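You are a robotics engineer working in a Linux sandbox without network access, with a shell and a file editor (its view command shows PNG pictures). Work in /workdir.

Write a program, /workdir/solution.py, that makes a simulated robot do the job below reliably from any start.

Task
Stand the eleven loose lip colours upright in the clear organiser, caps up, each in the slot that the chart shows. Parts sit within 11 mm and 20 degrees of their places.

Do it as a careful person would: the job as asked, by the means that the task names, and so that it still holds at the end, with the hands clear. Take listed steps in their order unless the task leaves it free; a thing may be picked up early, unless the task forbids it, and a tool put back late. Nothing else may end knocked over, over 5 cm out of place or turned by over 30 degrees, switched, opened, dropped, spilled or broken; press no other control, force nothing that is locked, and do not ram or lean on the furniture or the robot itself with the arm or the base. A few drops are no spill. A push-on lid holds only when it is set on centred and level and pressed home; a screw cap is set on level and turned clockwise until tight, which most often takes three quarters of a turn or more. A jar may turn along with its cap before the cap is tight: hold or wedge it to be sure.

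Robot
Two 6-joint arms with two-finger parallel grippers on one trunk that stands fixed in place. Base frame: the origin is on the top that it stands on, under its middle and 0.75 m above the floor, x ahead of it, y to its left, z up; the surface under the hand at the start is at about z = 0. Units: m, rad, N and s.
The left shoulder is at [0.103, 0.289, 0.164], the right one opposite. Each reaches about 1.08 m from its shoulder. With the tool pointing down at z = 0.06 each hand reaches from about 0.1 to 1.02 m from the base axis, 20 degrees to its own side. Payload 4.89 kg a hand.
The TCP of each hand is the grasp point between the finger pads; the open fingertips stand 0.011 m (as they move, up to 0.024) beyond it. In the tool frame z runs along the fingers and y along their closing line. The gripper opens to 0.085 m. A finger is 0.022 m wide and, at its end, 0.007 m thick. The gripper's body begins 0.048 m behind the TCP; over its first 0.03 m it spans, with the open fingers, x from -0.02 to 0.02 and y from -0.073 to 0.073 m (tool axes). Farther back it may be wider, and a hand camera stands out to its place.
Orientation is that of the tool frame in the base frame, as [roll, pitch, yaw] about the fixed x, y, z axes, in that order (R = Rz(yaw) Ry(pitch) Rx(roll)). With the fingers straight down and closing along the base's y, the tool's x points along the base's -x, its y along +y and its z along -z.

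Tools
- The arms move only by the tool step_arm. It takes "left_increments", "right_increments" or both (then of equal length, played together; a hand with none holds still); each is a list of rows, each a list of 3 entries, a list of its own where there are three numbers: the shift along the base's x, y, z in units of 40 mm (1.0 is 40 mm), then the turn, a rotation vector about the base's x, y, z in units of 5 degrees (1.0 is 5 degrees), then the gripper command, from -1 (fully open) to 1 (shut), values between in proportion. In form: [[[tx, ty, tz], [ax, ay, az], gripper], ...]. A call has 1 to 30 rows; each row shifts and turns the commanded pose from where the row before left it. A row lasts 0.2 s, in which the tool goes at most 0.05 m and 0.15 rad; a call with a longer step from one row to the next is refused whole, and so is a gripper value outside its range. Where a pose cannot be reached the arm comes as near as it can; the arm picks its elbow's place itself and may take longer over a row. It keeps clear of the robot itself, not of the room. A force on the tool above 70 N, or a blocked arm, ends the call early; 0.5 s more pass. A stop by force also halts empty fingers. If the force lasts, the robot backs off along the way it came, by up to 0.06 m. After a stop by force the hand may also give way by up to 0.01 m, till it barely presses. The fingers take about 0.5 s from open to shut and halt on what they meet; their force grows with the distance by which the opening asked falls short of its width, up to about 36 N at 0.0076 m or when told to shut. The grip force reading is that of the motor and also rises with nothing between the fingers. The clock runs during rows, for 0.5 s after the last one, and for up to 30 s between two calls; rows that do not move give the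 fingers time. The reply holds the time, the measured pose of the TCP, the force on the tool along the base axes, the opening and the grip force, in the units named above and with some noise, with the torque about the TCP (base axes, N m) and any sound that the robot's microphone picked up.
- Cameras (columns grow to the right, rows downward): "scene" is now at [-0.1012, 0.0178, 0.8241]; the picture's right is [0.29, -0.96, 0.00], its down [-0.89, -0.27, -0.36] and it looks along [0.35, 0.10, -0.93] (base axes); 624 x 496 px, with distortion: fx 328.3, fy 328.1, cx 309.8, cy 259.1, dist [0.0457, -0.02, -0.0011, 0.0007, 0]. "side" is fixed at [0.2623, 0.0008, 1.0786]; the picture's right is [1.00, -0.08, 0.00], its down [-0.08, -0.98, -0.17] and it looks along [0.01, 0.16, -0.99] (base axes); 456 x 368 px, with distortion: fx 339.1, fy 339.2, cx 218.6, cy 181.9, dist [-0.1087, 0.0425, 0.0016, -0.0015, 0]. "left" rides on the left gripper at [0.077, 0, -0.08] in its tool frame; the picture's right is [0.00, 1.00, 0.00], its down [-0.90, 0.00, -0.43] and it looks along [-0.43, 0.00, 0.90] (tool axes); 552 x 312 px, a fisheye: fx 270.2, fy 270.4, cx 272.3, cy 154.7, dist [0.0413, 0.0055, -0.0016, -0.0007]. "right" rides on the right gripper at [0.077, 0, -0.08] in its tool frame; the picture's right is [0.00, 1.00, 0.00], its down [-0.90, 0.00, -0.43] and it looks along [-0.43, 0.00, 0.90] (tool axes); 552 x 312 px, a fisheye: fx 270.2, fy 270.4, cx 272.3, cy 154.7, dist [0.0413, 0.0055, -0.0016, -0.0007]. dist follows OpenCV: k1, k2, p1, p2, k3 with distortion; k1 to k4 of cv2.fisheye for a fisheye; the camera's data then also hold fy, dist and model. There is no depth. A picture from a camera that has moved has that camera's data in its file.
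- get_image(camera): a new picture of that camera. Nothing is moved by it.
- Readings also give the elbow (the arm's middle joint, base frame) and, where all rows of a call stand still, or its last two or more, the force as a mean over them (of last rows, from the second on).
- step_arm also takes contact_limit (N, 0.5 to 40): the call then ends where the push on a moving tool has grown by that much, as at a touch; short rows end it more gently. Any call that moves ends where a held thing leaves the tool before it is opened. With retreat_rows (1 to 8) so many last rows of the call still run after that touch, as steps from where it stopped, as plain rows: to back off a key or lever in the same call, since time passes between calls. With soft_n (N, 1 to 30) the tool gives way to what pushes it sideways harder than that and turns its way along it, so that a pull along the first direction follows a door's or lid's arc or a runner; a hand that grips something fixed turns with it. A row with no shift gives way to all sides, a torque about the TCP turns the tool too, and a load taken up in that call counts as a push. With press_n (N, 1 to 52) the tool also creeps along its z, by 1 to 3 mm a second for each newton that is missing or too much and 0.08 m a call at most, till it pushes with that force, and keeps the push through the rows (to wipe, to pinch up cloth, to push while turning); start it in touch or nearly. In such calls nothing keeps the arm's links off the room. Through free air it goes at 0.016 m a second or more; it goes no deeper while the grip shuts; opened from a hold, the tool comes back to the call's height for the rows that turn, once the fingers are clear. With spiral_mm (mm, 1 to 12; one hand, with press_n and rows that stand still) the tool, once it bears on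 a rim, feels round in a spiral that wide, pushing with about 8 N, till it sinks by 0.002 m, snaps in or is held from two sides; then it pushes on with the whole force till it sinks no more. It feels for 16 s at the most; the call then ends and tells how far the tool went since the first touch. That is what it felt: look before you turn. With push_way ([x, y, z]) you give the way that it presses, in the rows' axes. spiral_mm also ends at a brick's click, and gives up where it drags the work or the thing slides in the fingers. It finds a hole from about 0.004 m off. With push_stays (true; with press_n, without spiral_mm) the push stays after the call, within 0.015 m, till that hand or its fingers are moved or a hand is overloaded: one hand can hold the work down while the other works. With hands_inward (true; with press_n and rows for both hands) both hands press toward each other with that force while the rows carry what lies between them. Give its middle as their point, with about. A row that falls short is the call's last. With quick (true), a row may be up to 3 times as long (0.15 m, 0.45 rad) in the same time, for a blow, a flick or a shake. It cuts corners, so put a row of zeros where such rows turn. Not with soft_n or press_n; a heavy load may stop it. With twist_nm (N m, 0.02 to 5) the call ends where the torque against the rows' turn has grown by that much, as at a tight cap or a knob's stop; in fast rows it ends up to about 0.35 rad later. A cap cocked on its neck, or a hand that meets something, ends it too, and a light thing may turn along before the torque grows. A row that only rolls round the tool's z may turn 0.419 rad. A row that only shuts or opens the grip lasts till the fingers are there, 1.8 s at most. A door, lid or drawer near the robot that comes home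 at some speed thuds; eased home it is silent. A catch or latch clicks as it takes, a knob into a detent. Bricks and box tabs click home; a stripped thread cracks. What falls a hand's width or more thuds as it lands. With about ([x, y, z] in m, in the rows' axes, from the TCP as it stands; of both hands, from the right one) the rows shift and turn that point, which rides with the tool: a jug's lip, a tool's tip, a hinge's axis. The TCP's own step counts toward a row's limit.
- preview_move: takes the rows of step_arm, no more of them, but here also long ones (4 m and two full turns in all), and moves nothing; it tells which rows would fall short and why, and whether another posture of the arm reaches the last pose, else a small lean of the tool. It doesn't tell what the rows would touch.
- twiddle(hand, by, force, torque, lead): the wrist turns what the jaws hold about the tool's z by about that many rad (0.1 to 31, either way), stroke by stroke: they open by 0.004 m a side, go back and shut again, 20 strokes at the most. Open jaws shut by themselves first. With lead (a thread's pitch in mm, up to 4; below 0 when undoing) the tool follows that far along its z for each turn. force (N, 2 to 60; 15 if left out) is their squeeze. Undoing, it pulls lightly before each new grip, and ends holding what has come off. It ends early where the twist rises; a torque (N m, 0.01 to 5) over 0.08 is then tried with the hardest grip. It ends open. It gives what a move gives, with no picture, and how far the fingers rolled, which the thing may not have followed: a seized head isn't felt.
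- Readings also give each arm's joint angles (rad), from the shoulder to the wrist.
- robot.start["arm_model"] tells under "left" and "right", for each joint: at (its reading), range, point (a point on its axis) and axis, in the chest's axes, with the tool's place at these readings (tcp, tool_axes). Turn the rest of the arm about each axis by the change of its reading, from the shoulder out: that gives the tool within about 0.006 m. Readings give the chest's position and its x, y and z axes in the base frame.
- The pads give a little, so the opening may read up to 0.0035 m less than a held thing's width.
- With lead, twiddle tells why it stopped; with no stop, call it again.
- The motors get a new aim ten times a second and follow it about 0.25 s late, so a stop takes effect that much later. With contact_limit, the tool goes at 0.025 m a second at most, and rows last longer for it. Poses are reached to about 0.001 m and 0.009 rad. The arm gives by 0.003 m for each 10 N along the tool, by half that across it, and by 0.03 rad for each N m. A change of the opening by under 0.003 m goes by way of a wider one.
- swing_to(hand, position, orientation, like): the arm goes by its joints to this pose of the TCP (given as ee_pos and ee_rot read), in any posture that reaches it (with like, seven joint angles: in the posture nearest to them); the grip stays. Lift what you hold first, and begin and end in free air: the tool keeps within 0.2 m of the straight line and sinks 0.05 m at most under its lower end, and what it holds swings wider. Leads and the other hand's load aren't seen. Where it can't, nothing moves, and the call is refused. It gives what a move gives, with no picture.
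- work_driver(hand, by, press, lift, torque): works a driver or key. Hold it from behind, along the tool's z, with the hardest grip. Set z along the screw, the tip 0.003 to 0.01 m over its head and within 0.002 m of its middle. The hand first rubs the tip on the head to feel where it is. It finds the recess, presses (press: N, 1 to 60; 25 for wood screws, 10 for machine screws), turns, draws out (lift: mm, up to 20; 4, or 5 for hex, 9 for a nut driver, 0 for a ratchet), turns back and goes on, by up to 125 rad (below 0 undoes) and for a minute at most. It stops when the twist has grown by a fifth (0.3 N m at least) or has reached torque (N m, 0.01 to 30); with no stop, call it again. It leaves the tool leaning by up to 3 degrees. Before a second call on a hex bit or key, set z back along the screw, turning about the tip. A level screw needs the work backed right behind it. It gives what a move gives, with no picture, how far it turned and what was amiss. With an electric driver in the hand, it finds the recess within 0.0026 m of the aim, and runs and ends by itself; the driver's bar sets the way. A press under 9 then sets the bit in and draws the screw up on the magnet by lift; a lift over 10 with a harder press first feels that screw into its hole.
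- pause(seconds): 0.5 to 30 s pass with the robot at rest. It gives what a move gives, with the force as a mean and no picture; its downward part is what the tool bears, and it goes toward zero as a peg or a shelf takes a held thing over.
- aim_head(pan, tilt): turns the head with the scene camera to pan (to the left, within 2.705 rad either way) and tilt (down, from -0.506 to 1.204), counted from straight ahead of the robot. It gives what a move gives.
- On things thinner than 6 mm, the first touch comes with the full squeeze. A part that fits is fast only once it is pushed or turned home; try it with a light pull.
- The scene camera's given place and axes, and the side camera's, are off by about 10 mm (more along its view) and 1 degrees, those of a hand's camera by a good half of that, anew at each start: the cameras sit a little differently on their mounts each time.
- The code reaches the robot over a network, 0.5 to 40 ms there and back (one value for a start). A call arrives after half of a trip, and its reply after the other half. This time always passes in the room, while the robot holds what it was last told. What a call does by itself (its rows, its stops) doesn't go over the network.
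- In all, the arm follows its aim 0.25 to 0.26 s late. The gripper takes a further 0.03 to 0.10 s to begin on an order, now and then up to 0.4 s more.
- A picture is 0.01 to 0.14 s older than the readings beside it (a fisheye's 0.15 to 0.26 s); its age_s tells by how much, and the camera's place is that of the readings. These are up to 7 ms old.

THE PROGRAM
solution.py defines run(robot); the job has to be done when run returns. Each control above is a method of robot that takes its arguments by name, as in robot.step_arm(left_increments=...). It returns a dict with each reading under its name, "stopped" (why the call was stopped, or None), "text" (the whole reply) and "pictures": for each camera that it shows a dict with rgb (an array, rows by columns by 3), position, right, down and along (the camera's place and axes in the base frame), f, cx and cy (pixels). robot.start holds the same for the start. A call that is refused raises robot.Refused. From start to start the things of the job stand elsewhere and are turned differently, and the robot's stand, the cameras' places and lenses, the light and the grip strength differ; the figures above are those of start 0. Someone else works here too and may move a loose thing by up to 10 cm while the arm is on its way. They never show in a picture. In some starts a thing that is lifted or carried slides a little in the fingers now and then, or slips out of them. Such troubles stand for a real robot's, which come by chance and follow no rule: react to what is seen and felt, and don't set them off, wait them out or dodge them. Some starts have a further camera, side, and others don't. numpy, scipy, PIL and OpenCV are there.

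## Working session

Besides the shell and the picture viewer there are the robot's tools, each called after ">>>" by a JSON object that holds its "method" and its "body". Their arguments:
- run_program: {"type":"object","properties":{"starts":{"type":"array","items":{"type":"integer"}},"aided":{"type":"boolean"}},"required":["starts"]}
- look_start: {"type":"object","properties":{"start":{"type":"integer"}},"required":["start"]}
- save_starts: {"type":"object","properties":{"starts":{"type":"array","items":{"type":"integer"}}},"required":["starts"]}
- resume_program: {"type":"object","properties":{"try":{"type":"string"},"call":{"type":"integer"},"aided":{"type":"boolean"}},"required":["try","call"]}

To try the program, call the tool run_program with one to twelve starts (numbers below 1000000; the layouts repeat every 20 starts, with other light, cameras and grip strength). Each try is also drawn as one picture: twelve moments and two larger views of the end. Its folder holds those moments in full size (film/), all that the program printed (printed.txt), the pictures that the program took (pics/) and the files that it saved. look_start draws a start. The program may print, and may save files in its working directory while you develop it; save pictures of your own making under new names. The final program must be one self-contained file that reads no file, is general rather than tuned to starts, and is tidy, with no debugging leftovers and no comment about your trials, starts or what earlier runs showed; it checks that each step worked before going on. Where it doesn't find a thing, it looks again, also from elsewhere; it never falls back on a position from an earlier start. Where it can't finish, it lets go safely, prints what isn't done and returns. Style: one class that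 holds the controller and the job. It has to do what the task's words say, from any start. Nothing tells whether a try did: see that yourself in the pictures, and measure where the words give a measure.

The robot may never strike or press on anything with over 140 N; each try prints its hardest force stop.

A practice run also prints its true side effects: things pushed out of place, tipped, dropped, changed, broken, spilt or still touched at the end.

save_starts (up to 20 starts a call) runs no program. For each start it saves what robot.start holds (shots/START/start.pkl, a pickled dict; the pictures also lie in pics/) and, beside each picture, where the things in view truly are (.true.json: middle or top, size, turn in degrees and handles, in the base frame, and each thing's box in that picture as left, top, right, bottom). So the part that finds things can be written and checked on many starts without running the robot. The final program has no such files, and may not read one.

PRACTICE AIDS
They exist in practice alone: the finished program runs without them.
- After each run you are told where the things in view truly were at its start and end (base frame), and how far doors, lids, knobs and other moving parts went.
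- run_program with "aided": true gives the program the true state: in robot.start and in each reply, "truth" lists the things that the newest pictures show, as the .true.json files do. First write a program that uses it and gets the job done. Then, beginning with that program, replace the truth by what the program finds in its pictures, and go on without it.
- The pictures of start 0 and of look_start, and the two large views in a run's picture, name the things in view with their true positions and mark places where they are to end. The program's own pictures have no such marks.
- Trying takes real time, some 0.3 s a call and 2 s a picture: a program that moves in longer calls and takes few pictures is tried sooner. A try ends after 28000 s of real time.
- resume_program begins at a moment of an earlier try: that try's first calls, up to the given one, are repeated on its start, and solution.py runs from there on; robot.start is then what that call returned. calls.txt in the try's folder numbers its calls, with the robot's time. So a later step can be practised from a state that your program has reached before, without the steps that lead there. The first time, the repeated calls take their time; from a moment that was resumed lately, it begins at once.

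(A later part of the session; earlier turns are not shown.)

```bash
cd /workdir && sed -n 1,520p dev/main.py
```

```text
"""Stand the eleven loose lip colours in the clear organiser, caps up, as the chart shows.

The right arm is parked and the left one does the work, guided by its hand camera. A lying
tube is first laid on a free part of the desk, then taken by its cap with the hand at 45 degrees,
so that a quarter turn of the hand stands it up. Every move is checked beforehand against a model
of the hand and of the things seen, and every step is checked afterwards.

A pose is [x, y, z, yaw, tilt]: the TCP in metres, then degrees. At tilt 0 the fingers point down;
a positive tilt swings them toward the yaw direction, with the camera underneath.
A tone is (brightness, red, blue), as logarithms relative to the bare desk.
"""
from copy import copy
from functools import lru_cache
from itertools import islice, product
from types import SimpleNamespace

import cv2
import numpy as np
from scipy.ndimage import map_coordinates, maximum_filter
from scipy.optimize import least_squares, linear_sum_assignment
from scipy.spatial import cKDTree
from scipy.spatial.distance import cdist
from scipy.spatial.transform import Rotation

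# Diameter, length and height of the seam under the cap, then the coloured bands from the foot up:
# from, to, width (all in mm) and tone.
TUBES = {
    "red and white lipstick": (20, 73, 28, [(0, 28, 20, -.35, .53, -.04), (28, 73, 20, .08, .01, 0)]),
    "black lipstick": (19, 69, 26, [(0, 69, 19, -1.4, 0, .02)]),
    "yellow gloss": (22, 83, 49, [(6, 48, 15.5, -.06, .13, -.28), (48, 78, 15.5, -.03, .12, -.27)]),
    "pale pink gloss": (18, 80, 50, [(3.5, 48.5, 14, 0, .1, .01), (48.5, 73.5, 12, -.05, .08, .03)]),
    "lilac gloss": (18, 95, 63.5, [(1.5, 18.5, 15, -.3, .085, .04), (18.5, 96.5, 17.5, -.35, .075, .18)]),
    "grey gloss": (17, 97, 34, [(11, 25.5, 6, -.52, .26, -.04), (25.5, 33, 16.5, -.52, .52, -.08),
                                (33, 96.5, 17, -.18, .02, .04)]),
    "rose gloss": (13, 95, 61.5, [(1, 39, 13, -.5, .53, -.01), (39, 62, 13, -.29, .26, 0),
                                  (62, 96, 13, -.11, .12, -.04)]),
    "mauve gloss": (15, 100, 64, [(7.5, 64, 11.5, -.18, .19, .055), (64, 101, 15, .04, .03, -.05)]),
    "coral gloss": (14, 97, 59.5, [(7, 59, 11.5, -.3, .38, -.045), (59, 97, 14, -.15, .07, -.09)]),
    "nude gloss": (13, 118, 75.5, [(0, 75.5, 13, -.13, .21, -.075), (75.5, 118, 13, -.14, .2, -.09)]),
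    "cherry gloss": (15, 100, 64, [(7.5, 64, 11.5, -.37, .41, .005), (64, 101, 15, .02, .03, -.05)]),
}

# The organiser: four rows of six slots under a rim that rises toward the back.
PITCH = np.array([.02588, .02616])
FRONT_RIM, RIM_RISE = .0177, .461
SLOT_WIDTH, SLOT_FLOORS = .024, (.003, .008)
BACK_ROW_TOPS = {2: .119, 3: .149}

# The chart: its lean, the width of a cell, the spans of the front and the second row up its face,
# and the tones of each drawing in two stretches above the foot of its cell.
CHART_LEAN, CHART_CELL = 71, .0517
CHART_ROWS = ((.09, .205), (.221, .339))
CHART_HEIGHTS = np.r_[np.linspace(.016, .028, 5), np.linspace(.038, .047, 5)]
DRAWINGS = {
    "red and white lipstick": (-.15, .5, -.06, .15, .08, -.02),
    "black lipstick": (-1.16, .05, 0, -1.17, .05, 0),
    "yellow gloss": (-.27, .26, -.8, -.2, .23, -.75),
    "pale pink gloss": (.08, .22, .07, .05, .22, .07),
    "lilac gloss": (-.08, .1, .14, -.1, .1, .19),
    "grey gloss": (-.4, .48, -.06, -.02, .15, .06),
    "rose gloss": (-.4, .6, 0, -.24, .35, .01),
    "mauve gloss": (-.3, .41, .13, -.3, .4, .13),
    "coral gloss": (-.39, .72, -.09, -.38, .71, -.09),
    "nude gloss": (.03, .24, -.06, .03, .24, -.06),
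    "cherry gloss": (-.66, .95, .09, -.67, .96, .09),
}

# The hand, in the tool frame.
FULL_OPENING = .085
PAD_HALF, PAD_TIP = .011, .0243
PAD_CORNER = np.array([-PAD_HALF, 0, PAD_TIP])
CAMERA = np.array([.077, 0, -.08])
SIGHT = np.array([-.32, 0, .947])
FINGER_BOXES = np.array([[(-.011, 0, -.014), (.011, .0072, PAD_TIP)], [(-.0075, 0, -.014), (.0075, .0135, .0185)],
                         [(-.014, -.002, -.034), (.014, .034, -.013)]])
BODY_BOXES = np.array([[(-.02, -.073, -.085), (.02, .073, -.034)], [(-.056, -.04, -.14), (.065, .04, -.068)],
                       [(.06, -.018, -.1), (.096, .018, -.062)], [(-.045, -.045, -.3), (.045, .045, -.14)]])
WRIST_BACK, WRIST_LINK, WRIST_SIDE, WRIST_RADIUS = .242, .1, .134, .058
# The arm's root, with the margin that it keeps round itself: aside from its axis, height and radius.
SHOULDER_BALLS = np.array([(0, .05, .1), (0, .12, .085), (.04, .163, .085), (.1, .163, .085), (.158, .163, .085),
                           (.138, .23, .075), (.138, .3, .075)])
POST = np.array([-.08, 0])

# Free play of the open fingers round a tube, and the lengths of rows for free, close and feeling moves.
GRIP_PLAY, RELEASE_PLAY = .012, .004
BRISK, CAREFUL, FEELING = .035, .01, .0015
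TOUCH_FORCE = 3
# Places where a tube may be laid for the grip on its cap (ahead and left of the organiser) and the ways
# that it may point there, and places on which the search for a missing tube looks.
STAGES = list(product((.05, .07, .025, -.02), (.19, .24, .15, .29)))
STAGE_TURNS = (75, 90, 55, 165, -15)
SEARCH_SPOTS = [(-.09, .28), (-.09, .06), (-.09, -.16), (.03, .22), (-.22, .14), (-.22, -.1), (.03, -.2), (-.02, 0)]
# How high the hand keeps over the desk while a tube may stand unseen on it, and otherwise.
HIGH_HEADROOM, LOW_HEADROOM = .085, .02
SEAT_YAWS = np.arange(-80, 81, 5.)
# The yaws, tilts and distances from which the organiser is looked over, and how much more than on the
# open desk tones may stray there.
REVIEW_ANGLES = [(0, -5, .26), (-50, 28, .21), (-25, 15, .21), (0, 42, .21), (25, 15, .21), (50, 28, .21)]
CLUTTER_SLACK = 1.6
UPRIGHT = np.cos(np.radians(17))
MOST_FAILURES = 6

UP, LEVEL = np.array([0, 0, 1.]), np.eye(3)[:2]
TONES = np.array([[1 / 3, 1 / 3, 1 / 3], [1, -1, 0], [0, -1, 1]], np.float32)


def heading(degrees):
    angle = np.radians(degrees)
    return np.stack([np.cos(angle), np.sin(angle), 0 * angle], -1)


def bearing(vector):
    return np.degrees(np.arctan2(vector[..., 1], vector[..., 0]))


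def unit(vector):
    return vector / (np.linalg.norm(vector, axis=-1, keepdims=True) + 1e-12)


def tool_axes(yaw, tilt):
    turn = Rotation.from_euler("ZY", np.stack([yaw, np.negative(tilt)], -1), degrees=True)
    return turn.as_matrix() * [-1, 1, -1]


def shifted(pose, shift):
    return np.r_[pose[:3] + shift, pose[3:]]


def sample(image, pixels):
    return cv2.remap(image, pixels.astype(np.float32), None, cv2.INTER_LINEAR)


def likeness(tone, wanted, slack):
    """How well a tone agrees with the wanted one, from 0 to 1."""
    colour = np.abs(wanted[1:])
    spread = np.r_[.25 + .15 * abs(wanted[0]), .025 + .16 * colour + .04 * colour.max() - .02 * wanted[0]]
    return np.exp(-.5 * (((tone - wanted) / (slack * spread)) ** 2).sum(-1))


def contrast(difference):
    """How distinct a difference of tones is, from 0 to 1."""
    size = np.linalg.norm(difference / [.2, .06, .06], axis=-1)
    return size / (size + .7)


class LipColourJob:
    """The controller and the job. A step that fails raises RuntimeError, and the job takes it up anew."""

    def __init__(self, robot):
        self.robot = robot
        self.readings = dict(robot.start)
        self.base = np.array(robot.start["arm_model"]["left"]["point"][0]) * [1, 1, 0]
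        self.opening = {"left": FULL_OPENING, "right": FULL_OPENING}
        self.mount = np.zeros(6)
        self.desk_tint = None
        self.organiser = None
        self.chart = None
        self.headroom = HIGH_HEADROOM
        self.held = None
        self.tubes = []
        for name, (diameter, length, seam, bands) in TUBES.items():
            bands = np.array(bands) / [1e3, 1e3, 1e3, 1, 1, 1]
            self.tubes.append(SimpleNamespace(
                name=name, radius=diameter / 2e3, length=length / 1e3, seam=seam / 1e3,
                bands=bands, key_band=np.hypot(bands[:, 4], bands[:, 5]).argmax(),
                foot=None, axis=None, last_seen=None, ruled_out=[],
                slot=None, seat_rooms=None, placed=False, stuck=False, failures=0))

    # ------------------------------------------------------------------ moving

    def tool(self, hand="left"):
        """The measured place and axes of the tool."""
        axes = Rotation.from_euler("xyz", self.readings[hand + "_ee_rot"]).as_matrix()
        return np.array(self.readings[hand + "_ee_pos"]), axes

    def pose(self, hand="left"):
        """The measured pose, with the yaw wound up as far as the wrist is."""
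        place, axes = self.tool(hand)
        yaw, pitch, _ = Rotation.from_matrix(axes * [-1, 1, -1]).as_euler("ZYX", degrees=True)
        joints = np.degrees(self.readings[hand + "_joint angles"])
        wound = (joints[-1] - joints[0]) * (1 if hand == "left" else -1)
        return np.r_[place, yaw + 360 * round((wound - yaw) / 360), -pitch]

    @staticmethod
    def subdivide(path, step, turn):
        """Poses in small steps along a path, with a rest at each corner."""
        poses = []
        for a, b in zip(path, path[1:]):
            count = np.ceil(max(np.linalg.norm(b[:3] - a[:3]) / step, np.linalg.norm(b[3:] - a[3:]) / turn))
            poses += list(np.linspace(a, b, int(count) + 1)) if count else []
        return np.array(poses or path[:1])

    def grip_command(self, hand):
        return float(np.clip(1 - 2 * self.opening[hand] / FULL_OPENING, -1, 1))

    def rows(self, path, step, turn, hand="left"):
        poses = self.subdivide([self.pose(hand)] + list(path), step, turn)
        axes = tool_axes(poses[:, 3], poses[:, 4])
        axes[0] = self.tool(hand)[1]
        return [[((b[:3] - a[:3]) / .04).tolist(),
                 (Rotation.from_matrix(new @ old.T).as_rotvec(degrees=True) / 5).tolist(), self.grip_command(hand)]
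                for a, b, old, new in zip(poses, poses[1:], axes, axes[1:])]

    def play(self, rows, hand="left", **options):
        """Play rows; tell whether they were stopped, and notice a tube that has gone."""
        stopped = None
        for first in range(0, len(rows), 30):
            reply = self.robot.step_arm(**{hand + "_increments": rows[first:first + 30]}, **options)
            self.readings.update(reply)
            stopped = reply["stopped"] or "short by" in reply["text"]
            if stopped:
                break
        if self.held and not self.has(self.held.tube):
            tube = self.held.tube
            tube.last_seen = self.held_place()[0] + tube.length / 2 * self.held_place()[1]
            tube.foot = self.held = None
            self.set_opening(2 * tube.radius)
            raise RuntimeError(f"the {tube.name} left the fingers")
        return bool(stopped)

    def move(self, path, step=BRISK, hand="left"):
        self.play(self.rows(path, step, 7, hand), hand)
        error = self.pose(hand) - path[-1]
        if np.linalg.norm(error[:3]) > .008 or np.abs(error[3:]).max() > 3:
            raise RuntimeError(f"the {hand} arm did not get where it was sent")

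    def slide(self, *legs, **options):
        """Shift the tool without turning it; each leg is a shift and the length of its rows."""
        rows = []
        for shift, step in legs:
            count = max(int(np.ceil(np.linalg.norm(shift) / step)), 1)
            rows += [[(shift / count / .04).tolist(), [0, 0, 0], self.grip_command("left")]] * count
        return self.play(rows, **options)

    def feel(self, point, step):
        """Bring the TCP gently to a point; tells whether it met something. A true touch comes again at once."""
        touch = None
        for _ in range(5):
            if not self.slide((point - self.tool()[0], step), contact_limit=TOUCH_FORCE):
                return False
            if touch is not None and np.linalg.norm(self.tool()[0] - touch) < .0012:
                break
            touch, step = self.tool()[0], min(step, FEELING)
        return True

    def set_opening(self, width):
        if width != self.opening["left"]:
            self.opening["left"] = width
            self.play([[[0, 0, 0], [0, 0, 0], self.grip_command("left")]])

    def has(self, tube):
        return abs(self.readings["left_grip_width"] - 2 * tube.radius) < .0035

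    def objection(self, path):
        """Why the arm could not follow a path; empty where it can."""
        rows = next((rows for rows in (self.rows(path, step, 300 * step) for step in (.03, .05, .08, .15, .3))
                     if len(rows) <= 30), None)
        try:
            text = self.robot.preview_move(left_increments=rows)["text"] if rows else ""
        except self.robot.Refused:
            return "refused"
        return text if "short" in text else ""

    # ------------------------------------------------------------------ keeping clear

    @staticmethod
    def hand_boxes(opening):
        finger = FINGER_BOXES + [0, opening / 2, 0]
        return np.concatenate([finger, np.sort(finger * [1, -1, 1], axis=1), BODY_BOXES])

    @staticmethod
    def tube_balls(foot, axis, radius, length, margin=0):
        """A tube as balls (x, y, z, radius): a string along its axis and a ring at either end."""
        string = foot + np.linspace(radius, length - radius, int(length / .005))[:, None] * axis
        across = unit(np.cross(axis, [.6, .5, .62]))
        ring = heading(np.arange(0, 360, 36)) @ [across, np.cross(axis, across), axis] * (radius - .002)
        rings = np.vstack([foot + .002 * axis + ring, foot + (length - .002) * axis + ring])
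        return np.vstack([np.insert(string, 3, radius + margin, 1), np.insert(rings, 3, .002 + margin, 1)])

    def on_rim(self, row, column, organiser=None):
        """Points of the rim's plane, counted in slots from the front and from the left."""
        x, y, yaw, rise = self.organiser if organiser is None else organiser
        back, left = np.asarray(row)[..., None] * PITCH[0], (3 - np.asarray(column)[..., None]) * PITCH[1]
        return [x, y, FRONT_RIM + rise] + back * (heading(yaw) + RIM_RISE * UP) + left * heading(yaw + 90)

    def slot_floor(self, slot):
        return np.r_[self.on_rim(slot[0] + .5, slot[1] + .5)[:2], SLOT_FLOORS[slot[0]]]

    def rim_grid(self, points):
        """The row and the column over which points lie."""
        across = heading(self.organiser[2] + np.array([0, -90])).T / PITCH
        return np.moveaxis((points - self.on_rim(0, 0)) @ across, -1, 0)

    def is_behind_walls(self, points):
        row, column = self.rim_grid(points)
        low = points[..., 2] < FRONT_RIM + RIM_RISE * PITCH[0] * (row - .3)
        return low & (abs(row - 2) < 2) & (abs(column - 3) < 3)

    def is_near_organiser(self, points, margin):
        row, column = self.rim_grid(np.array(points))
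        return (np.maximum((abs(row - 2) - 2) * PITCH[0], (abs(column - 3) - 3) * PITCH[1]) < margin).any()

    def balls_of(self, tube, margin=0):
        return self.tube_balls(tube.foot, tube.axis, tube.radius, tube.length, margin)

    def organiser_balls(self):
        """The organiser and the tubes in its back rows."""
        grid = np.array([(i, j) for i in range(13) for j in range(19) if i % 3 == 0 or j % 3 == 0]) / 3
        rim = self.on_rim(*grid.T)
        wall = rim[(grid[:, 0] == 0) | (grid[:, 1] % 6 == 0)] * [1, 1, .5]
        balls = [np.insert(np.vstack([rim, wall]), 3, .002, 1)]
        for (row, top), column in product(BACK_ROW_TOPS.items(), range(6)):
            foot = self.on_rim(row + .5, column + .5)
            balls.append(self.tube_balls(foot, UP, .009, top - foot[2], .002))
        return np.vstack(balls)

    def fixed_balls(self):
        """The organiser and the clutter at both ends of the desk."""
        x, y = self.organiser[:2]
        books = [(x + ahead, y + left, 0, .03) for ahead, left in product(np.arange(-.12, .16, .025), (.44, .48, .52))]
        toys = [(x + ahead, y - .43, .06, .07) for ahead in np.arange(-.04, .2, .04)]
        return np.vstack([self.organiser_balls(), books, toys])

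    def obstacles(self, but=None):
        held = self.held and self.held.tube
        balls = [self.fixed_balls()] + [
            self.balls_of(tube, 0 if not self.is_on_desk(tube) else .004 if tube.axis[2] > .5 else .001)
            for tube in self.tubes if tube.foot is not None and tube is not but and tube is not held]
        if self.headroom == HIGH_HEADROOM and any(tube.last_seen is not None for tube in self.missing()):
            balls.append([(*self.on_rim(row, column)[:2], .1, .03) for row, column in product((0, 1.5), range(7))])
        return np.vstack(balls)

    def wrist(self, poses):
        """Centres of balls that cover the wrist's links, and the direction that the arm points in."""
        along = tool_axes(poses[:, 3], poses[:, 4])[:, :, 2]
        centre = poses[:, :3] - WRIST_BACK * along
        span = np.linalg.norm((centre - self.base)[:, :2], axis=1)
        pointing = bearing(centre - self.base) + np.degrees(np.arcsin(np.minimum(WRIST_SIDE / span, 1)))
        side = heading(pointing + 90)
        link = WRIST_LINK * unit(np.cross(side, along))
        return np.stack([centre + k * link + j * WRIST_SIDE * side
                         for k, j in ((0, 0), (.5, 0), (1.2, 0), (1, .5), (1, 1))], 1), pointing

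    def hand_gaps(self, poses, opening, centres, radii, most):
        """For each pose, how far the hand stays from some balls, up to a distance that is plenty."""
        gaps = np.full(len(poses), most)
        local = (centres - poses[:, None, :3]) @ tool_axes(poses[:, 3], poses[:, 4])
        for low, high in self.hand_boxes(opening):
            pose, ball = np.nonzero(np.maximum(low[2] - local[..., 2], local[..., 2] - high[2]) < radii + most)
            outside = np.maximum(low - local[pose, ball], local[pose, ball] - high)
            distance = np.linalg.norm(np.maximum(outside, 0), axis=1) + np.minimum(outside.max(1), 0)
            np.minimum.at(gaps, pose, distance - radii[ball])
        return gaps

    def reach(self, poses):
        """Roughly how far each pose is inside the arm's reach: off its shoulder, both bases and the post
        between them, and short of full stretch and of the wrist's end stop."""
        centres, pointing = self.wrist(poses)
        own, other, post = [np.linalg.norm(centres[..., :2] - axis, axis=2)
                            for axis in (self.base[:2], self.base[:2] * [1, -1], POST)]
        shoulder = self.base + heading(pointing - 90)[:, None] * SHOULDER_BALLS[:, :1] + SHOULDER_BALLS[:, 1:2] * UP
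        return np.min([self.hand_gaps(poses, .035, shoulder, SHOULDER_BALLS[:, 2], .15),
                       own[:, 0] - .22 - .5 * np.maximum(.33 - centres[:, 0, 2], 0), other.min(1) - .11,
                       post.min(1) - .1, .81 - own[:, -1], (170 - np.abs(poses[:, 3] - pointing)) / 500], 0)

    def clearance(self, poses, opening, balls, held=None):
        """For each pose, how far the hand, the wrist and a held tube stay from the balls and the chart,
        and how high they stay over the desk."""
        places, axes = poses[:, :3], tool_axes(poses[:, 3], poses[:, 4])
        gaps = self.hand_gaps(poses, opening, balls[:, :3], balls[:, 3], .03)
        centres = self.wrist(poses)[0]
        radii = np.full(centres.shape[1], WRIST_RADIUS)
        if held:
            own = self.tube_balls(held.foot, held.axis, held.tube.radius, held.tube.length)
            centres = np.hstack([centres, places[:, None] + own[:, :3] @ axes.transpose(0, 2, 1)])
            radii = np.r_[radii, own[:, 3]]
        apart = np.array([(cdist(group, balls[:, :3]) - balls[:, 3]).min(1) for group in centres])
        gaps = np.minimum(gaps, (apart - radii).min(1))
        corners = np.array([corner for box in self.hand_boxes(opening) for corner in product(*box.T)])
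        points = np.hstack([centres, places[:, None] + corners @ axes.transpose(0, 2, 1)])
        radii = np.r_[radii, np.zeros(len(corners))]
        x, y, yaw = self.chart[:3] if self.chart is not None else self.organiser[:3] + [.125, 0, 0]
        facing = np.cos(np.radians(CHART_LEAN)) * UP - np.sin(np.radians(CHART_LEAN)) * heading(yaw)
        gaps = np.minimum(gaps, ((points - [x, y, 0]) @ facing - radii).min(1) - .008)
        return gaps, (points[..., 2] - radii).min(1)

    def room(self, poses, opening, balls, held=None, floor=-.002):
        """The clearance of poses; -1 for those that are too low or out of reach."""
        poses = np.array(poses)
        gaps, heights = self.clearance(poses, opening, balls, held)
        return np.where((self.reach(poses) > 0) & (heights > floor), gaps, -1)

    def finger_gap(self):
        return 2 * self.held.tube.radius if self.held else self.opening["left"]

    def is_clear(self, path, balls, margin):
        """A path has to keep a margin from everything and its headroom over the desk, though above its ends
        it may be as close and as low as they are."""
        poses = self.subdivide(path, .008, 4)
        reach = self.reach(poses)
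        if reach.min() < min(reach[0], reach[-1], 0) - .002:
            return False
        gaps, heights = self.clearance(poses, self.finger_gap(), balls, self.held)
        travel = np.r_[0, np.cumsum(np.linalg.norm(np.diff(poses, axis=0) * [1, 1, 0, .002, .002], axis=1))]

        def kept(values, plenty, slope):
            needed = np.minimum(values[0] + slope * travel, values[-1] + slope * (travel[-1] - travel))
            return (values >= np.minimum(needed - .0015, plenty - .001)).all()

        return kept(gaps, margin, .15) and kept(heights, self.headroom, .3)

    def route(self, goal, then=()):
        """The lowest clear way to a pose, from which the arm can go on through the poses given; or None."""
        here, balls, lane = self.pose(), self.obstacles(), self.organiser[0] - .06
        climbs = (.03, .06, 1) if abs(goal[2] - here[2]) > .06 else (1,)
        direct = []
        for lift, climb, detour in product((0, .02, .045, .08, .13, .2), climbs, range(4)):
            height = max(here[2], goal[2]) + lift
            first, last = [shifted(end, min(height - end[2], lift + climb) * UP) for end in (here, goal)]
            middle = (first + last) / 2
            between = ([], [np.r_[first[:3], middle[3], last[4]]], [np.r_[lane, middle[1:]]],
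                       [np.r_[lane, first[1:]], np.r_[lane, last[1:]]])[detour]
            direct.append([first] + between + [last, goal])
        roundabout = [[shifted(here, lift * UP), np.r_[.32, y, .24, here[3], 0], np.r_[.32, y, .24, goal[3], 0],
                       shifted(goal, lift * UP), goal] for lift, y in product((.06, .12), (0, .12))]
        for margin, paths in product((.008, .002), (direct, roundabout)):
            for path in islice((path for path in paths if self.is_clear([here] + path, balls, margin)), 2):
                objection = self.objection(path + list(then))
                if not objection:
                    return path
                if "no clear posture" in objection:
                    return None
        return None

    def travel(self, goal, then=()):
        path = self.route(goal, then)
        if path:
            self.move(path)
        return bool(path)

    # ------------------------------------------------------------------ seeing

    def look(self, slack=1):
        """Let the arm settle and take a picture with the left hand's camera."""
        self.readings.update(self.robot.pause(seconds=.5))
        picture = self.robot.get_image(camera="left")["pictures"]["left"]
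        return self.develop(picture, *self.tool(), self.readings["left_grip_width"], slack)

    def develop(self, picture, place, axes, opening, slack=1):
        logs = np.log(cv2.GaussianBlur(picture["rgb"].astype(np.float32), (0, 0), .6) + 8)
        view = SimpleNamespace(
            origin=np.array(picture["position"]), tool=(place, axes), opening=opening, grey=logs.mean(2), slack=slack,
            axes=Rotation.from_matrix(np.array([picture[k] for k in ("right", "down", "along")]).T).as_matrix(),
            focal=np.array([picture["f"], picture["fy"]]), centre=np.array([picture["cx"], picture["cy"]]),
            distortion=np.array(picture["dist"], float))
        self.mask_fingers(view)
        tone = view.raw = logs @ TONES.T
        if self.desk_tint is None:
            self.desk_tint = np.median(tone[:150, 100:-100, 1:].reshape(-1, 2), 0)
        desk = view.valid * np.exp(-(((tone[..., 1:] - self.desk_tint) / .08) ** 2).sum(2))
        level = np.median(view.grey[desk >= min(.4, desk.max())])
        desk = desk * np.exp(-((view.grey - level - .15) / .5) ** 2)
        sums = cv2.resize(np.dstack([tone * desk[..., None], desk]).astype(np.float32), None, fx=.125, fy=.125,
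                          interpolation=cv2.INTER_AREA)
        sums = cv2.GaussianBlur(sums, (0, 0), 3) + .01 * np.r_[level, self.desk_tint, 1]
        view.tone = (tone - cv2.resize(sums[..., :3] / sums[..., 3:], tone.shape[1::-1])).astype(np.float32)
        return view

    def mask_fingers(self, view):
        view.valid = np.ones(view.grey.shape, np.float32)
        lattice = np.array(list(product((0, .5, 1), repeat=3)))
        for low, high in self.hand_boxes(view.opening)[:7]:
            self.hide(view, view.tool[0] + (low + lattice * (high - low)) @ view.tool[1].T)
        view.valid = cv2.erode(view.valid, np.ones((5, 5)))

    def hide(self, view, points):
        cv2.fillConvexPoly(view.valid, cv2.convexHull(self.project(view, points).astype(np.int32)), 0)

    def eye(self, view, mount=None):
        mount = self.mount if mount is None else mount
        return view.origin + view.axes @ mount[:3], view.axes @ Rotation.from_rotvec(mount[3:]).as_matrix()

    def project(self, view, points, mount=None):
        origin, axes = self.eye(view, mount)
        local = (points - origin) @ axes
        radius = np.hypot(local[..., 0], local[..., 1]) + 1e-12
        angle = np.arctan2(radius, local[..., 2])
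        bent = angle * np.polyval(np.r_[view.distortion[::-1], 1], angle * angle)
        return local[..., :2] * (bent / radius)[..., None] * view.focal + view.centre

    def rays(self, view, pixels):
        flat = cv2.fisheye.undistortPoints(((pixels - view.centre) / view.focal)[None], np.eye(3), view.distortion)
        return unit(np.insert(flat[0], 2, 1, 1) @ self.eye(view)[1].T)

    @staticmethod
    def viewpoint(target, yaw, tilt, distance):
        """The pose that shows a point just ahead of the fingers."""
        return np.r_[target - tool_axes(yaw, tilt) @ (CAMERA + distance * SIGHT), yaw, tilt]

    def look_at(self, target, yaw, tilt, distance, slack=1):
        """Look at a point, from farther off where there is no room; None if the arm cannot get there."""
        for further in (0, .03, .07):
            pose = self.viewpoint(target, yaw, tilt, distance + further)
            if self.room([pose], self.finger_gap(), self.obstacles(), self.held, self.headroom)[0] > .005:
                return self.look(slack) if self.travel(pose) else None
        return None

    # ------------------------------------------------------------------ the organiser and the chart

    def find_panel(self, views, drawing, lead, step, height, lean, xs, ys, yaws):
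        """Find a leaning panel by its bright lines. The drawing has a layer for the level lines and one for
        the rising lines, and begins `lead` pixels below the base line. Gives a score and x, y, yaw, rise."""
        slack, sideways = int(.012 / np.sin(np.radians(lean)) / step), int((ys[1] - ys[0]) / 2 / step)
        across = (np.arange(drawing.shape[1] + 2 * sideways) - sideways - (drawing.shape[1] - 1) / 2) * step
        along = (np.arange(drawing.shape[0] + 2 * slack) - slack - lead) * step
        best = (-np.inf, None)
        for yaw, x in product(yaws, xs):
            left = heading(yaw + 90)
            rising = heading(yaw) * np.cos(np.radians(lean)) + UP * np.sin(np.radians(lean))
            origin = np.array([x, np.mean(ys), height])
```

```bash
cd /workdir && sed -n 520,1020p dev/main.py | cut -c1-125 | head -c 29000
```

```text
            origin = np.array([x, np.mean(ys), height])
            points = origin + across[None, :, None] * left + along[:, None, None] * rising
            total = weight = 0
            for view in views:
                pixels = self.project(view, points)
                grey, valid = sample(view.grey, pixels), sample(view.valid, pixels)[..., None]
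                smooth = cv2.blur(grey, (7, 1)), cv2.blur(grey, (1, 7))
                ridges = np.dstack([layer - np.maximum(np.roll(layer, 2, axis), np.roll(layer, -2, axis))
                                    for axis, layer in enumerate(smooth)])
                total, weight = total + valid * np.clip(ridges / .05, 0, 1), weight + valid
            scores = cv2.matchTemplate(total / np.maximum(weight, 1), drawing, cv2.TM_CCORR)
            i, j = np.unravel_index(scores.argmax(), scores.shape)
            if scores[i, j] > best[0]:
                found = origin + (j - sideways) * step * left + (i - slack) * step * rising
                best = scores[i, j], np.array([found[0], found[1], yaw, found[2] - height])
        return best

    @staticmethod
    def line_drawing(level, rising, inside):
        """Lines count for a panel inside its outline, and against it where they run on outside."""
        lines = np.dstack([level, rising]) * np.where(inside, 1, -.5)[..., None]
        return (lines / lines[lines > 0].sum()).astype(np.float32)

    def find_rim(self, views, xs, ys, yaws):
        step, lean = .0015, np.degrees(np.arctan(RIM_RISE))
        column, row = np.meshgrid(np.arange(-73, 74) * step / PITCH[1],
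                                  np.arange(-24, 42) * step * np.cos(np.radians(lean)) / PITCH[0])
        drawing = self.line_drawing(*[np.exp(-((k - np.round(k)) / .05) ** 2) for k in (row, column)],
                                    (np.abs(column) < 3.15) & (row > -.15))
        return self.find_panel(views, drawing, 24, step, FRONT_RIM, lean, xs, ys, yaws)

    def find_rim_near(self, view, guess, reach):
        return self.find_rim([view], guess[0] + np.arange(-reach, reach + 1e-6, .008),
                             (guess[1] - reach, guess[1] + reach), guess[2] + np.arange(-4.5, 5, 1.5))[1]

    def rim_points(self, organiser, ahead=0):
        """Points on the walls' tops round the two free rows, each moved `ahead` along its wall."""
        spots = np.array([.25, .5, .75]) + ahead
        grid = [(i, j + k) for i, j, k in product(range(3), range(6), spots)]
        grid += [(i + k, j) for i, j, k in product(range(2), range(7), spots)]
        return self.on_rim(*np.array(grid).T, organiser)

    def rim_profiles(self, view, organiser, mount, reach):
        """The brightness across the expected walls, in quarter pixels, and how sharply it bends."""
        pixels = self.project(view, self.rim_points(organiser), mount)
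        along = unit(self.project(view, self.rim_points(organiser, .01), mount) - pixels)
        normal = along[:, ::-1] * [1, -1]
        patch = (pixels[:, None, None] + np.arange(-reach - 3, reach + 3.01, .25)[:, None, None] * normal[:, None, None]
                 + np.arange(-2, 3)[:, None] * along[:, None, None])
        grey = map_coordinates(view.grey, [patch[..., 1], patch[..., 0]], order=3, mode="nearest").mean(2)
        return pixels, normal, grey, grey[:, 12:-12] - (grey[:, 4:-20] + grey[:, 20:-4]) / 2

    def rim_marks(self, view, organiser, mount, reach):
        """Where the bright walls truly cross the picture near the expected points."""
        pixels, normal, grey, bend = self.rim_profiles(view, organiser, mount, reach)
        ridge = grey[:, 12:-12] - np.maximum(grey[:, :-24], grey[:, 24:])
        best = np.where(ridge > ridge.max(1, keepdims=True) / 2, bend, -9).argmax(1)
        found = (ridge.max(1) > .025) & (best > 0) & (best < 8 * reach) & (sample(view.valid, pixels[None])[0] > .99)
        return pixels + (best / 4 - reach)[:, None] * normal, normal, found

    def best_columns(self, views, organiser, mount):
        """The grid also fits when it is whole columns off: take the shift that has walls all over."""
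        choices = [np.r_[self.on_rim(0, column, organiser)[:2], organiser[2:]] for column in range(1, 6)]
        walls = [np.mean([np.minimum(np.abs(self.rim_profiles(view, choice, mount, 1)[3]).max(1), .04)
                          for view in views]) for choice in choices]
        return max(walls) / .04, choices[np.argmax(walls)]

    def fit_rim(self, views, first):
        """Fit the organiser's pose to the walls seen; the first time also its columns and the camera's mount.
        Gives the share of the marks that agree, the pose and the mount."""
        marks = [self.rim_marks(view, self.find_rim_near(view, self.organiser, .016), self.mount, 4) for view in views]

        def errors(x):
            points = self.rim_points(np.r_[x[:3], 0])
            return np.concatenate([((self.project(view, points, x[3:]) - pixels) * normal).sum(1)[found]
                                   for view, (pixels, normal, found) in zip(views, marks)]
                                  + [(x[3:] - self.mount) / (.02 if first else 1e-6)])

        x = np.r_[self.organiser[:3], self.mount]
        for loss, reach in (("soft_l1", 4), ("soft_l1", 3), ("cauchy", 2), ("cauchy", 2), ("cauchy", 2)):
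            x = least_squares(errors, x, loss=loss, f_scale=.4, x_scale=[1, 1, 500, 1, 1, 1, 5, 5, 5]).x
            if first:
                x[:3] = self.best_columns(views, np.r_[x[:3], 0], x[3:])[1][:3]
            marks = [self.rim_marks(view, np.r_[x[:3], 0], x[3:], reach) for view in views]
        agreeing = (np.abs(errors(x)[:-6]) < .8).sum() / sum(len(found) for _, _, found in marks)
        return agreeing, np.r_[x[:3], 0], x[3:]

    def follow_organiser(self, views):
        """Take note where the organiser has plainly been shifted a little, and tell whether it has."""
        fitted = self.fit_rim(views, first=False)[1]
        shift = np.linalg.norm(self.rim_points(fitted) - self.rim_points(self.organiser), axis=1).max()
        before, after = [np.mean([self.rim_marks(view, organiser, self.mount, 1)[2] for view in views])
                         for organiser in (self.organiser, fitted)]
        if not (.003 < shift < .016 and after > 1.3 * before + .08):
            return False
        self.organiser = fitted
        for tube in self.tubes:
            if tube.placed:
                tube.foot = self.slot_floor(tube.slot)
        return True

    def locate_organiser(self, views):
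        score, self.organiser = self.find_rim(views, np.arange(.2, .46, .012), (-.35, .15), np.arange(-12, 13, 3))
        if score < .12:
            raise RuntimeError("the organiser was not found")
        for swing in (0, 12, -12):
            above = self.look_at(self.on_rim(1.2, 3), swing, -5, .26)
            if above is None:
                continue
            self.organiser = self.find_rim_near(above, self.organiser, .04) * [1, 1, 1, 0]
            close = [self.look_at(self.on_rim(1.2, 3), yaw + swing, tilt, .21)
                     for yaw, tilt in ((-50, 28), (0, 42), (50, 28))]
            close = [above] + [view for view in close if view]
            agreeing, organiser, mount = self.fit_rim(close, first=True)
            if len(close) > 2 and agreeing > .6 and self.best_columns(close, organiser, mount)[0] > .91:
                self.organiser, self.mount = organiser, mount
                return above
        raise RuntimeError("the organiser's slots could not be measured")

    def find_chart(self, view):
        step = .002
        column, height = np.meshgrid(np.arange(-85, 86) * step / CHART_CELL, np.arange(25, 185) * step)
        inside = (np.abs(column) < 2.5) & np.any([(height > low) & (height < high) for low, high in CHART_ROWS], 0)
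        drawing = self.line_drawing(0 * column, np.exp(-((column - np.round(column)) / .04) ** 2), inside)
        x, y = self.organiser[:2]
        return self.find_panel([view], drawing, -25, step, 0, CHART_LEAN, x + np.arange(.1, .18, .005),
                               (y - .05, y + .35), np.arange(-10, 11, 2))

    def chart_slots(self, view, chart):
        """Give each tube the cell whose drawing is most like it; tells the worst misfit and the slots."""
        x, y, yaw, rise = chart
        rising = heading(yaw) * np.cos(np.radians(CHART_LEAN)) + UP * np.sin(np.radians(CHART_LEAN))
        across, heights = np.meshgrid([-.018, -.015, -.002, 0, .002, .015, .018], CHART_HEIGHTS)
        slots, drawn = list(product(range(2), range(6))), []
        for row, column in slots:
            pixels = self.project(view, [x, y, rise] + (CHART_ROWS[row][0] + heights)[..., None] * rising
                                  + ((2.5 - column) * CHART_CELL + across)[..., None] * heading(yaw + 90))
            tone = sample(view.raw, pixels)
            tone = tone[:, 2:5].mean(1) - np.median(tone[:, [0, 1, 5, 6]], 1)
            drawn.append(tone.reshape(2, -1, 3).mean(1).ravel() + 1 - sample(view.valid, pixels).min())
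        weights = np.tile([.5, 1, 1], 2)
        misfits = cdist(weights * ([DRAWINGS[tube.name] for tube in self.tubes] + [[0] * 6]), weights * drawn)
        tubes, cells = linear_sum_assignment(misfits ** 2)
        return misfits[tubes, cells].max(), [slots[cell] for cell in cells]

    def read_chart(self):
        for ahead, left, tilt in ((0, .16, 48), (0, .1, 54), (-.02, .22, 54), (-.03, .14, 42)):
            if not self.travel(np.r_[self.organiser[:2] + [ahead, left], .33, 0, tilt]):
                continue
            view = self.look()
            found = self.find_chart(view)[1]
            charts = [found + np.r_[cells * CHART_CELL * heading(found[2] + 90), 0] for cells in (0, 1, -1)]
            (misfit, slots), chart = min(((self.chart_slots(view, chart), chart) for chart in charts),
                                         key=lambda entry: entry[0][0])
            if misfit < .28:
                self.chart = chart
                for tube, slot in zip(self.tubes, slots):
                    tube.slot = slot
                return
        raise RuntimeError("the chart could not be read")

    # ------------------------------------------------------------------ finding tubes

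    def probe(self, view, tube, feet, axes):
        """For places of a tube: a function that reads the picture at points along, across and on top of it,
        how far the tube points at the camera, and the camera's distance."""
        sight = self.eye(view)[0] - feet - axes * tube.length / 2
        facing = (unit(sight) * axes).sum(1)
        toward = unit(unit(sight) - axes * facing[:, None])
        frames = np.stack([axes, np.cross(axes, toward), toward], 1)

        def read(along, across, height):
            local = np.stack(np.broadcast_arrays(along, across, height), -1)
            points = feet[:, None] + local.reshape(len(local), -1, 3) @ frames
            pixels, shape = self.project(view, points), (len(feet),) + local.shape[1:-1]
            valid = sample(view.valid, pixels) * ~self.is_behind_walls(points)
            return sample(view.tone, pixels).reshape(shape + (3,)), valid.reshape(shape)

        return read, facing, np.linalg.norm(sight, axis=1)

    def match(self, view, tube, feet, axes, gap):
        """How well a tube at each of these places explains a picture, and how much that picture counts.
        Its bands must have their tones and edges, and the steps between them must be there."""
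        read, facing, distance = self.probe(view, tube, feet, axes)
        logs = total = seen = 0
        for low, high, width, *wanted in tube.bands:
            count, inner = int(np.clip((high - low) / (4 * gap), 2, 9)), min(gap, .3 * width)
            across = np.array([-1, -1, 0, 1, 1]) * width / 2 + np.array([-1, 1, 0, -1, 1]) * inner
            tone, valid = read(low + (high - low) * (np.arange(count)[None, :, None] + .5) / count, across,
                               np.sqrt(np.maximum(width ** 2 / 4 - across ** 2, 0)))
            valid = valid[..., 1:4].min(2)
            edges = np.sqrt(contrast(tone[:, :, [0, 4]] - tone[:, :, [1, 3]]).prod(2))
            like = likeness(tone[:, :, 1:4].mean(2), np.array(wanted), view.slack)
            score = (like * (.25 + .75 * edges) * valid).sum(1)
            weight = np.minimum(3 * valid.mean(1), 1) * np.sqrt(high - low)
            logs, total = logs + weight * np.log(score / (valid.sum(1) + 1e-6) + .02), total + weight
            seen = seen + valid.mean(1) * (high - low) / (tube.bands[:, 1] - tube.bands[:, 0]).sum()
        sideways = np.sqrt(np.maximum(1 - facing ** 2, 0))
        joints = np.r_[tube.bands[:, 0], tube.bands[-1, 1]][:, None, None]
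        radii = np.r_[tube.bands[:, 2], tube.bands[-1, 2]][:, None, None] / 2
        outline = np.ones((len(feet),) + radii.shape)
        outline[facing < 0, 0] = outline[facing > 0, -1] = -1
        tone, valid = read(joints + (gap / np.maximum(sideways, .3))[:, None, None, None] * [[-1], [1]],
                           radii * [-.45, 0, .45], radii * [.85, .95, .85] * outline)
        steps = np.diff(np.pad(tube.bands[:, 3:], ((1, 1), (0, 0))), axis=0) * [.3, 1, 1]
        found = np.diff(tone.mean(3), axis=2)[:, :, 0] * [.3, 1, 1]
        there = np.maximum((found * steps).sum(2) / ((steps ** 2).sum(1) + 1e-6), 0)
        weights = np.maximum(contrast(steps / [.3, 1, 1]) ** 2, np.r_[.15, np.zeros(len(steps) - 2), .15])
        ends = np.where(valid.min((2, 3)) > .99, 1.5 * there / (there + .5), .5) @ weights / weights.sum()
        return (np.exp(logs / (total + 1e-9)) * (.5 + .5 * np.minimum(ends, 1)),
                np.clip((seen - .45) / .45, 0, 1) * np.clip((sideways - .15) / .35, 0, 1) * (.2 / distance) ** 2)

    def rate(self, views, tube, feet, axes, gap=.001):
        """How well a tube at each of these places explains the pictures, and how much they show of it."""
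        scores, weights = np.array([self.match(view, tube, feet, axes, gap) for view in views]).transpose(1, 0, 2)
        return (scores * weights).sum(0) / np.maximum(weights.sum(0), .3), weights.sum(0)

    def refine(self, views, tube, foot, axis, shifts, swings=(), steps=(.002, .001, .0005, .00025)):
        """Climb to the best match by shifting the tube, and swinging its ends, along the directions given."""
        moves = np.array(list(product((0, -1, 1), repeat=len(shifts) + len(swings))), float)
        moves = np.vstack([moves, np.outer([2, -2, 4, -4], np.eye(moves.shape[1])[0])])
        shift, swing = moves[:, :len(shifts)] @ shifts, moves[:, len(shifts):] @ np.reshape(swings, (-1, 3))
        half = tube.length / 2
        for step in steps:
            for _ in range(8):
                axes = unit(half * axis + step * swing)
                feet = foot + half * (axis - axes) + step * shift
                scores, shown = self.rate(views, tube, feet, axes, max(.001, 1.2 * step))
                foot, axis = feet[scores.argmax()], axes[scores.argmax()]
                if scores.argmax() == 0:
                    break
        return SimpleNamespace(score=scores.max(), shown=shown[scores.argmax()], foot=foot, axis=axis,
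                               middle=foot + half * axis)

    def refine_on_desk(self, views, tube, foot, axis, **options):
        if axis[2] > .5:
            return self.refine(views, tube, foot * [1, 1, 0], UP, LEVEL, **options)
        side = np.cross(UP, axis)
        return self.refine(views, tube, np.r_[foot[:2], tube.radius], axis, [axis, side], [side], **options)

    def seam_strength(self, view, tube, sighting):
        """How plainly a line crosses the tube where the seam under its cap should be."""
        read = self.probe(view, tube, sighting.foot[None], sighting.axis[None])[0]
        across = tube.radius * np.linspace(-.6, .6, 7)
        along = tube.seam + np.arange(-.004, .0041, .0005)[None, :, None]
        grey = read(along, across, np.sqrt(tube.radius ** 2 - across ** 2))[0][0, :, :, 0].mean(1)
        return np.abs(grey[3:-3] - (grey[:-6] + grey[6:]) / 2).max()

    def on_open_desk(self, points):
        """Whether points are on the part of the desk where loose tubes can be."""
        ahead, left = (points[:, :2] - self.organiser[:2]).T
        from_base = np.hypot(points[:, 0] - self.base[0], np.abs(points[:, 1]) - self.base[1])
        return ((ahead > -.38) & (ahead < .14) & (np.abs(left - .02) < .4) & (from_base > .11)
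                & ((ahead < 0) | (np.abs(left) > 3 * PITCH[1])))

    @staticmethod
    def is_on_desk(tube):
        return min(tube.foot[2], abs(tube.axis[2])) < 1e-6

    def sightings(self, views, tube):
        """The places, lying or standing, where the pictures may show a tube; the best comes first."""
        rough = [] if tube.foot is None else [(tube.foot, tube.axis)]
        low, high, _, *key = tube.bands[tube.key_band]
        for view in views:
            like = np.max([likeness(view.tone, key * np.array([1, rich, rich]), 1) for rich in (1, 1.4)], 0)
            like = cv2.GaussianBlur((like * view.valid).astype(np.float32), (0, 0), 2.5)
            turns, along = np.array(list(product(range(0, 360, 6), np.arange(low + .002, high, .005)))).T
            peaks = np.argwhere((like == cv2.dilate(like, np.ones((15, 15)))) & (like > .15))
            if not len(peaks):
                continue
            origin, rays = self.eye(view)[0], self.rays(view, peaks[np.argsort(-like[tuple(peaks.T)]), ::-1])
            rays = rays[rays[:, 2] < -.3]
            drops = -rays / rays[:, 2:]
            for drop in drops[self.on_open_desk(origin + drops * (origin[2] - .02))][:12]:
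                lying = origin + drop * (origin[2] - tube.radius) - along[:, None] * heading(turns)
                standing = (origin + drop * (origin[2] - np.arange(low, high + .004, .003)[:, None])) * [1, 1, 0]
                for feet, axes in ((lying, heading(turns)), (standing, np.tile(UP, (len(standing), 1)))):
                    best = self.rate([view], tube, feet, axes, .0025)[0].argmax()
                    rough.append((feet[best], axes[best]))
        found = []
        if rough:
            feet, axes = np.array(rough).transpose(1, 0, 2)
            scores = self.rate(views, tube, feet, axes, .0025)[0] * self.on_open_desk(feet + axes * tube.length / 2)
            while len(found) < 8 and scores.max() > .06:
                foot, axis = feet[scores.argmax()], axes[scores.argmax()]
                found.append(self.refine_on_desk(views, tube, foot, axis, steps=(.002, .001)))
                for foot, axis in ((foot, axis), (found[-1].foot, found[-1].axis)):
                    scores[(np.linalg.norm(feet - foot, axis=1) < .015) & (axes @ axis > .96)] = 0
        return sorted(found, key=lambda sighting: -sighting.score)

    def unobstructed(self, view):
        """The picture without the fingers and the organiser."""
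        view = copy(view)
        self.mask_fingers(view)
        balls = [self.organiser_balls()] + [self.balls_of(tube) for tube in self.tubes if tube.placed]
        self.hide(view, np.vstack(balls)[:, :3])
        return view

    @staticmethod
    def overlap(tube, place, other, other_place):
        """Whether two tubes would mostly fill the same space."""
        lines = [where.foot + np.linspace(which.radius, which.length - which.radius, 20)[:, None] * where.axis
                 for which, where in ((tube, place), (other, other_place))]
        apart = cdist(*lines)
        return min(np.median(apart.min(0)), np.median(apart.min(1))) < .6 * (tube.radius + other.radius)

    def follow(self, views, tube):
        """Take note where a tube on the desk has plainly shifted a little; tells whether it is still about."""
        score, shown = self.rate(views, tube, tube.foot[None], tube.axis[None])
        if shown[0] < .4 or not self.is_on_desk(tube):
            return True
        seen = self.refine_on_desk(views, tube, tube.foot, tube.axis, steps=(.002, .001))
        if seen.score > max(.35, 1.5 * score[0]):
            tube.foot, tube.axis = seen.foot, seen.axis
        return seen.score > .25

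    def identify(self, views, least, doubted=None):
        """Find the missing tubes in these pictures, those that are no longer where they were, and one in doubt."""
        views = [self.unobstructed(view) for view in views]
        loose = [tube for tube in self.tubes if not tube.placed]
        sought = [tube for tube in loose if tube.foot is None or tube is doubted or not self.follow(views, tube)]
        known = [tube for tube in loose if not any(tube is other for other in sought)]
        places, best = [], {}
        for row, tube in enumerate(sought):
            for seen in self.sightings(views, tube):
                ruled_out = any(np.linalg.norm(seen.middle - middle) < .015 for middle in tube.ruled_out)
                taken = any(self.overlap(tube, seen, other, other) for other in known)
                if taken or seen.score < least + .2 * ruled_out:
                    continue
                column = next((k for k, place in enumerate(places) if self.overlap(tube, seen, *place)), len(places))
                if column == len(places):
                    places.append((tube, seen))
                best.setdefault((row, column), seen)
        scores = np.zeros((len(sought), len(places)))
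        for cell, seen in best.items():
            scores[cell] = seen.score
        if doubted:
            doubted.foot = None
        for cell in zip(*linear_sum_assignment(-scores)):
            if cell in best:
                sought[cell[0]].foot, sought[cell[0]].axis = best[cell].foot, best[cell].axis

    def missing(self):
        return [tube for tube in self.tubes if tube.foot is None and tube.failures < MOST_FAILURES]

    def search(self, views=()):
        """Look over the desk and the organiser, likeliest places first, until no tube is missing."""
        views, reviewed = list(views), False
        spots = sorted((np.r_[self.organiser[:2] + spot, 0] for spot in SEARCH_SPOTS),
                       key=lambda spot: np.linalg.norm(spot - self.tool()[0]))
        spots = [tube.last_seen * [1, 1, 0] for tube in self.missing() if tube.last_seen is not None] + spots
        if self.is_near_organiser([self.tool()[0]], .08) and self.tool()[0][2] < .17:
            self.slide(((.17 - self.tool()[0][2]) * UP, CAREFUL))
        self.headroom = HIGH_HEADROOM
        try:
            for spot in spots:
                if self.missing() and not reviewed and self.is_near_organiser([spot], .04):
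                    reviewed = self.attempt(self.review)
                view = self.missing() and (self.look_at(spot, 0, -15, .27) or self.look_at(spot, 0, -35, .3))
                if view:
                    views.append(view)
                    self.identify(views, .3)
            if self.missing():
                self.attempt(self.review, None, .28)
            if self.missing():
                self.identify(views, .22)
            for tube in self.missing():
                tube.ruled_out = []
        finally:
            self.headroom = LOW_HEADROOM

    # ------------------------------------------------------------------ looking over the organiser

    def unhidden(self, views, tube, point):
        """The pictures without the placed tubes that stand between the camera and a point."""
        views = [copy(view) for view in views]
        for view in views:
            view.valid = view.valid.copy()
            for other in self.tubes:
                if other.placed and other is not tube:
                    own, theirs = np.linalg.norm(([point, other.foot] - view.origin)[:, :2], axis=1)
                    if theirs < own:
                        self.hide(view, self.balls_of(other)[:, :3])
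        return views

    def refine_freely(self, views, tube, foot, axis):
        """The best match near a place. Its score is marked down where the pictures show little of it."""
        side = unit(np.cross(axis, [.6, .5, .62]))
        sides = [side, np.cross(axis, side)]
        seen = self.refine(self.unhidden(views, tube, foot + axis * tube.length / 2), tube, foot, axis,
                           [axis] + sides, sides, steps=(.002, .001))
        seen.score *= seen.shown / (seen.shown + .4)
        return seen

    @staticmethod
    def lowest_point(tube, feet, axes):
        rise = axes[..., 2]
        return feet[..., 2] + np.minimum(rise * tube.length, 0) - tube.radius * np.sqrt(np.maximum(1 - rise ** 2, 0))

    def can_rest(self, tube, feet, axes, slack):
        """Whether a tube could be at these places: borne by something, and not inside anything."""
        balls = np.vstack([self.organiser_balls()] + [self.balls_of(other) for other in self.tubes
                                                      if other is not tube and other.foot is not None])
        spine = feet[:, None] + axes[:, None] * np.linspace(tube.radius, tube.length - tube.radius, 12)[:, None]
        apart, nearest = cKDTree(balls[:, :3]).query(spine)
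        touching = (apart - balls[nearest, 3]).min(1) < tube.radius + slack
        low = self.lowest_point(tube, feet, axes)
        return ((apart.min(1) > tube.radius - slack) & (low > -slack) & (touching | (low < SLOT_FLOORS[1] + slack))
                & (self.rim_grid(spine)[0].max(1) < 5))

    def colour_volume(self, views, band, grid):
        """How well the pictures, taken together, show the tone of a band at each point of a grid."""
        total, count = np.log(.1), 1
        for view in views:
            like = cv2.GaussianBlur(likeness(view.tone, band[3:], view.slack).astype(np.float32), (0, 0), 2.5)
            pixels = self.project(view, grid.reshape(len(grid), -1, 3))
            valid = sample(view.valid, pixels)
            total, count = total + valid * np.log(sample(like, pixels) + .05), count + valid
        return (total / count).reshape(grid.shape[:3])

    def places_by_colour(self, views, tube):
        """Places round the organiser, pointing any way, at which a tube's bands would have their tones."""
        step, corner = .003, np.r_[self.organiser[:2] + [-.1, -.17], 0]
        grid = corner + step * np.moveaxis(np.mgrid[:76, :114, :40], 0, -1)
        volumes = [self.colour_volume(views, band, grid) for band in tube.bands]
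        key = volumes[tube.key_band]
        peaks = key == maximum_filter(key, 3)
        peaks = grid[peaks][np.argsort(-key[peaks])[:600]]
        balls = self.obstacles(but=tube)
        peaks = peaks[(cdist(peaks, balls[:, :3]) > balls[:, 3]).all(1)][:120]
        rise = np.linspace(1, -1, 500)[:, None]
        axes = heading(137.508 * np.arange(500)) * np.sqrt(1 - rise ** 2) + rise * UP
        along = np.arange(tube.bands[tube.key_band, 0] + .003, tube.bands[tube.key_band, 1], .006)
        feet = (peaks[:, None, None] - along[:, None, None] * axes).reshape(-1, 3)
        axes = np.resize(axes, feet.shape)
        scores = -9. * (self.lowest_point(tube, feet, axes) < -.005)
        for volume, (low, high, *_) in zip(volumes, tube.bands):
            spine = feet[:, None] + axes[:, None] * np.linspace(low + .002, high - .002, 6)[:, None]
            shown = map_coordinates(volume, ((spine - corner) / step).T, order=0, cval=-2)
            scores += np.sqrt(high - low) * shown.mean(0)
        best = np.argsort(-scores)[:15000]
        best = best[self.can_rest(tube, feet[best], axes[best], .005)][:3000]
        return feet[best], axes[best]

    def sightings_round_organiser(self, views, tube):
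        """The places in, on or beside the organiser where the pictures may show a tube; the best comes first."""
        feet, axes = self.places_by_colour(views, tube)
        rough = [] if tube.foot is None else [(tube.foot, tube.axis)]
        scores = self.rate(views, tube, feet, axes, .0025)[0] if len(feet) else np.zeros(1)
        while len(rough) < 8 and scores.max() > .03:
            foot, axis = feet[scores.argmax()], axes[scores.argmax()]
            rough.append((foot, axis))
            scores[(np.linalg.norm(feet - foot, axis=1) < .015) & (axes @ axis > .94)] = 0
        filled = [other.slot for other in self.tubes if other.placed and other is not tube]
        floors = np.array([self.slot_floor(slot) for slot in product(range(2), range(6)) if slot not in filled])
        scores = self.rate(views, tube, floors, 0 * floors + UP, .0025)[0]
        rough += [(foot, UP) for foot in [self.slot_floor(tube.slot), *floors[np.argsort(-scores)[:2]]]]
        found = [self.refine_freely(views, tube, *place) for place in rough]
        return sorted((seen for seen in found if self.can_rest(tube, seen.foot[None], seen.axis[None], .004)[0]),
                      key=lambda seen: -seen.score)

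    def refine_upright(self, views, tube):
        return self.refine(views, tube, self.slot_floor(tube.slot), UP, LEVEL, steps=(.002, .001))

    def check_standing(self, views, tube):
        """A tube no longer counts as placed where the pictures plainly s
```

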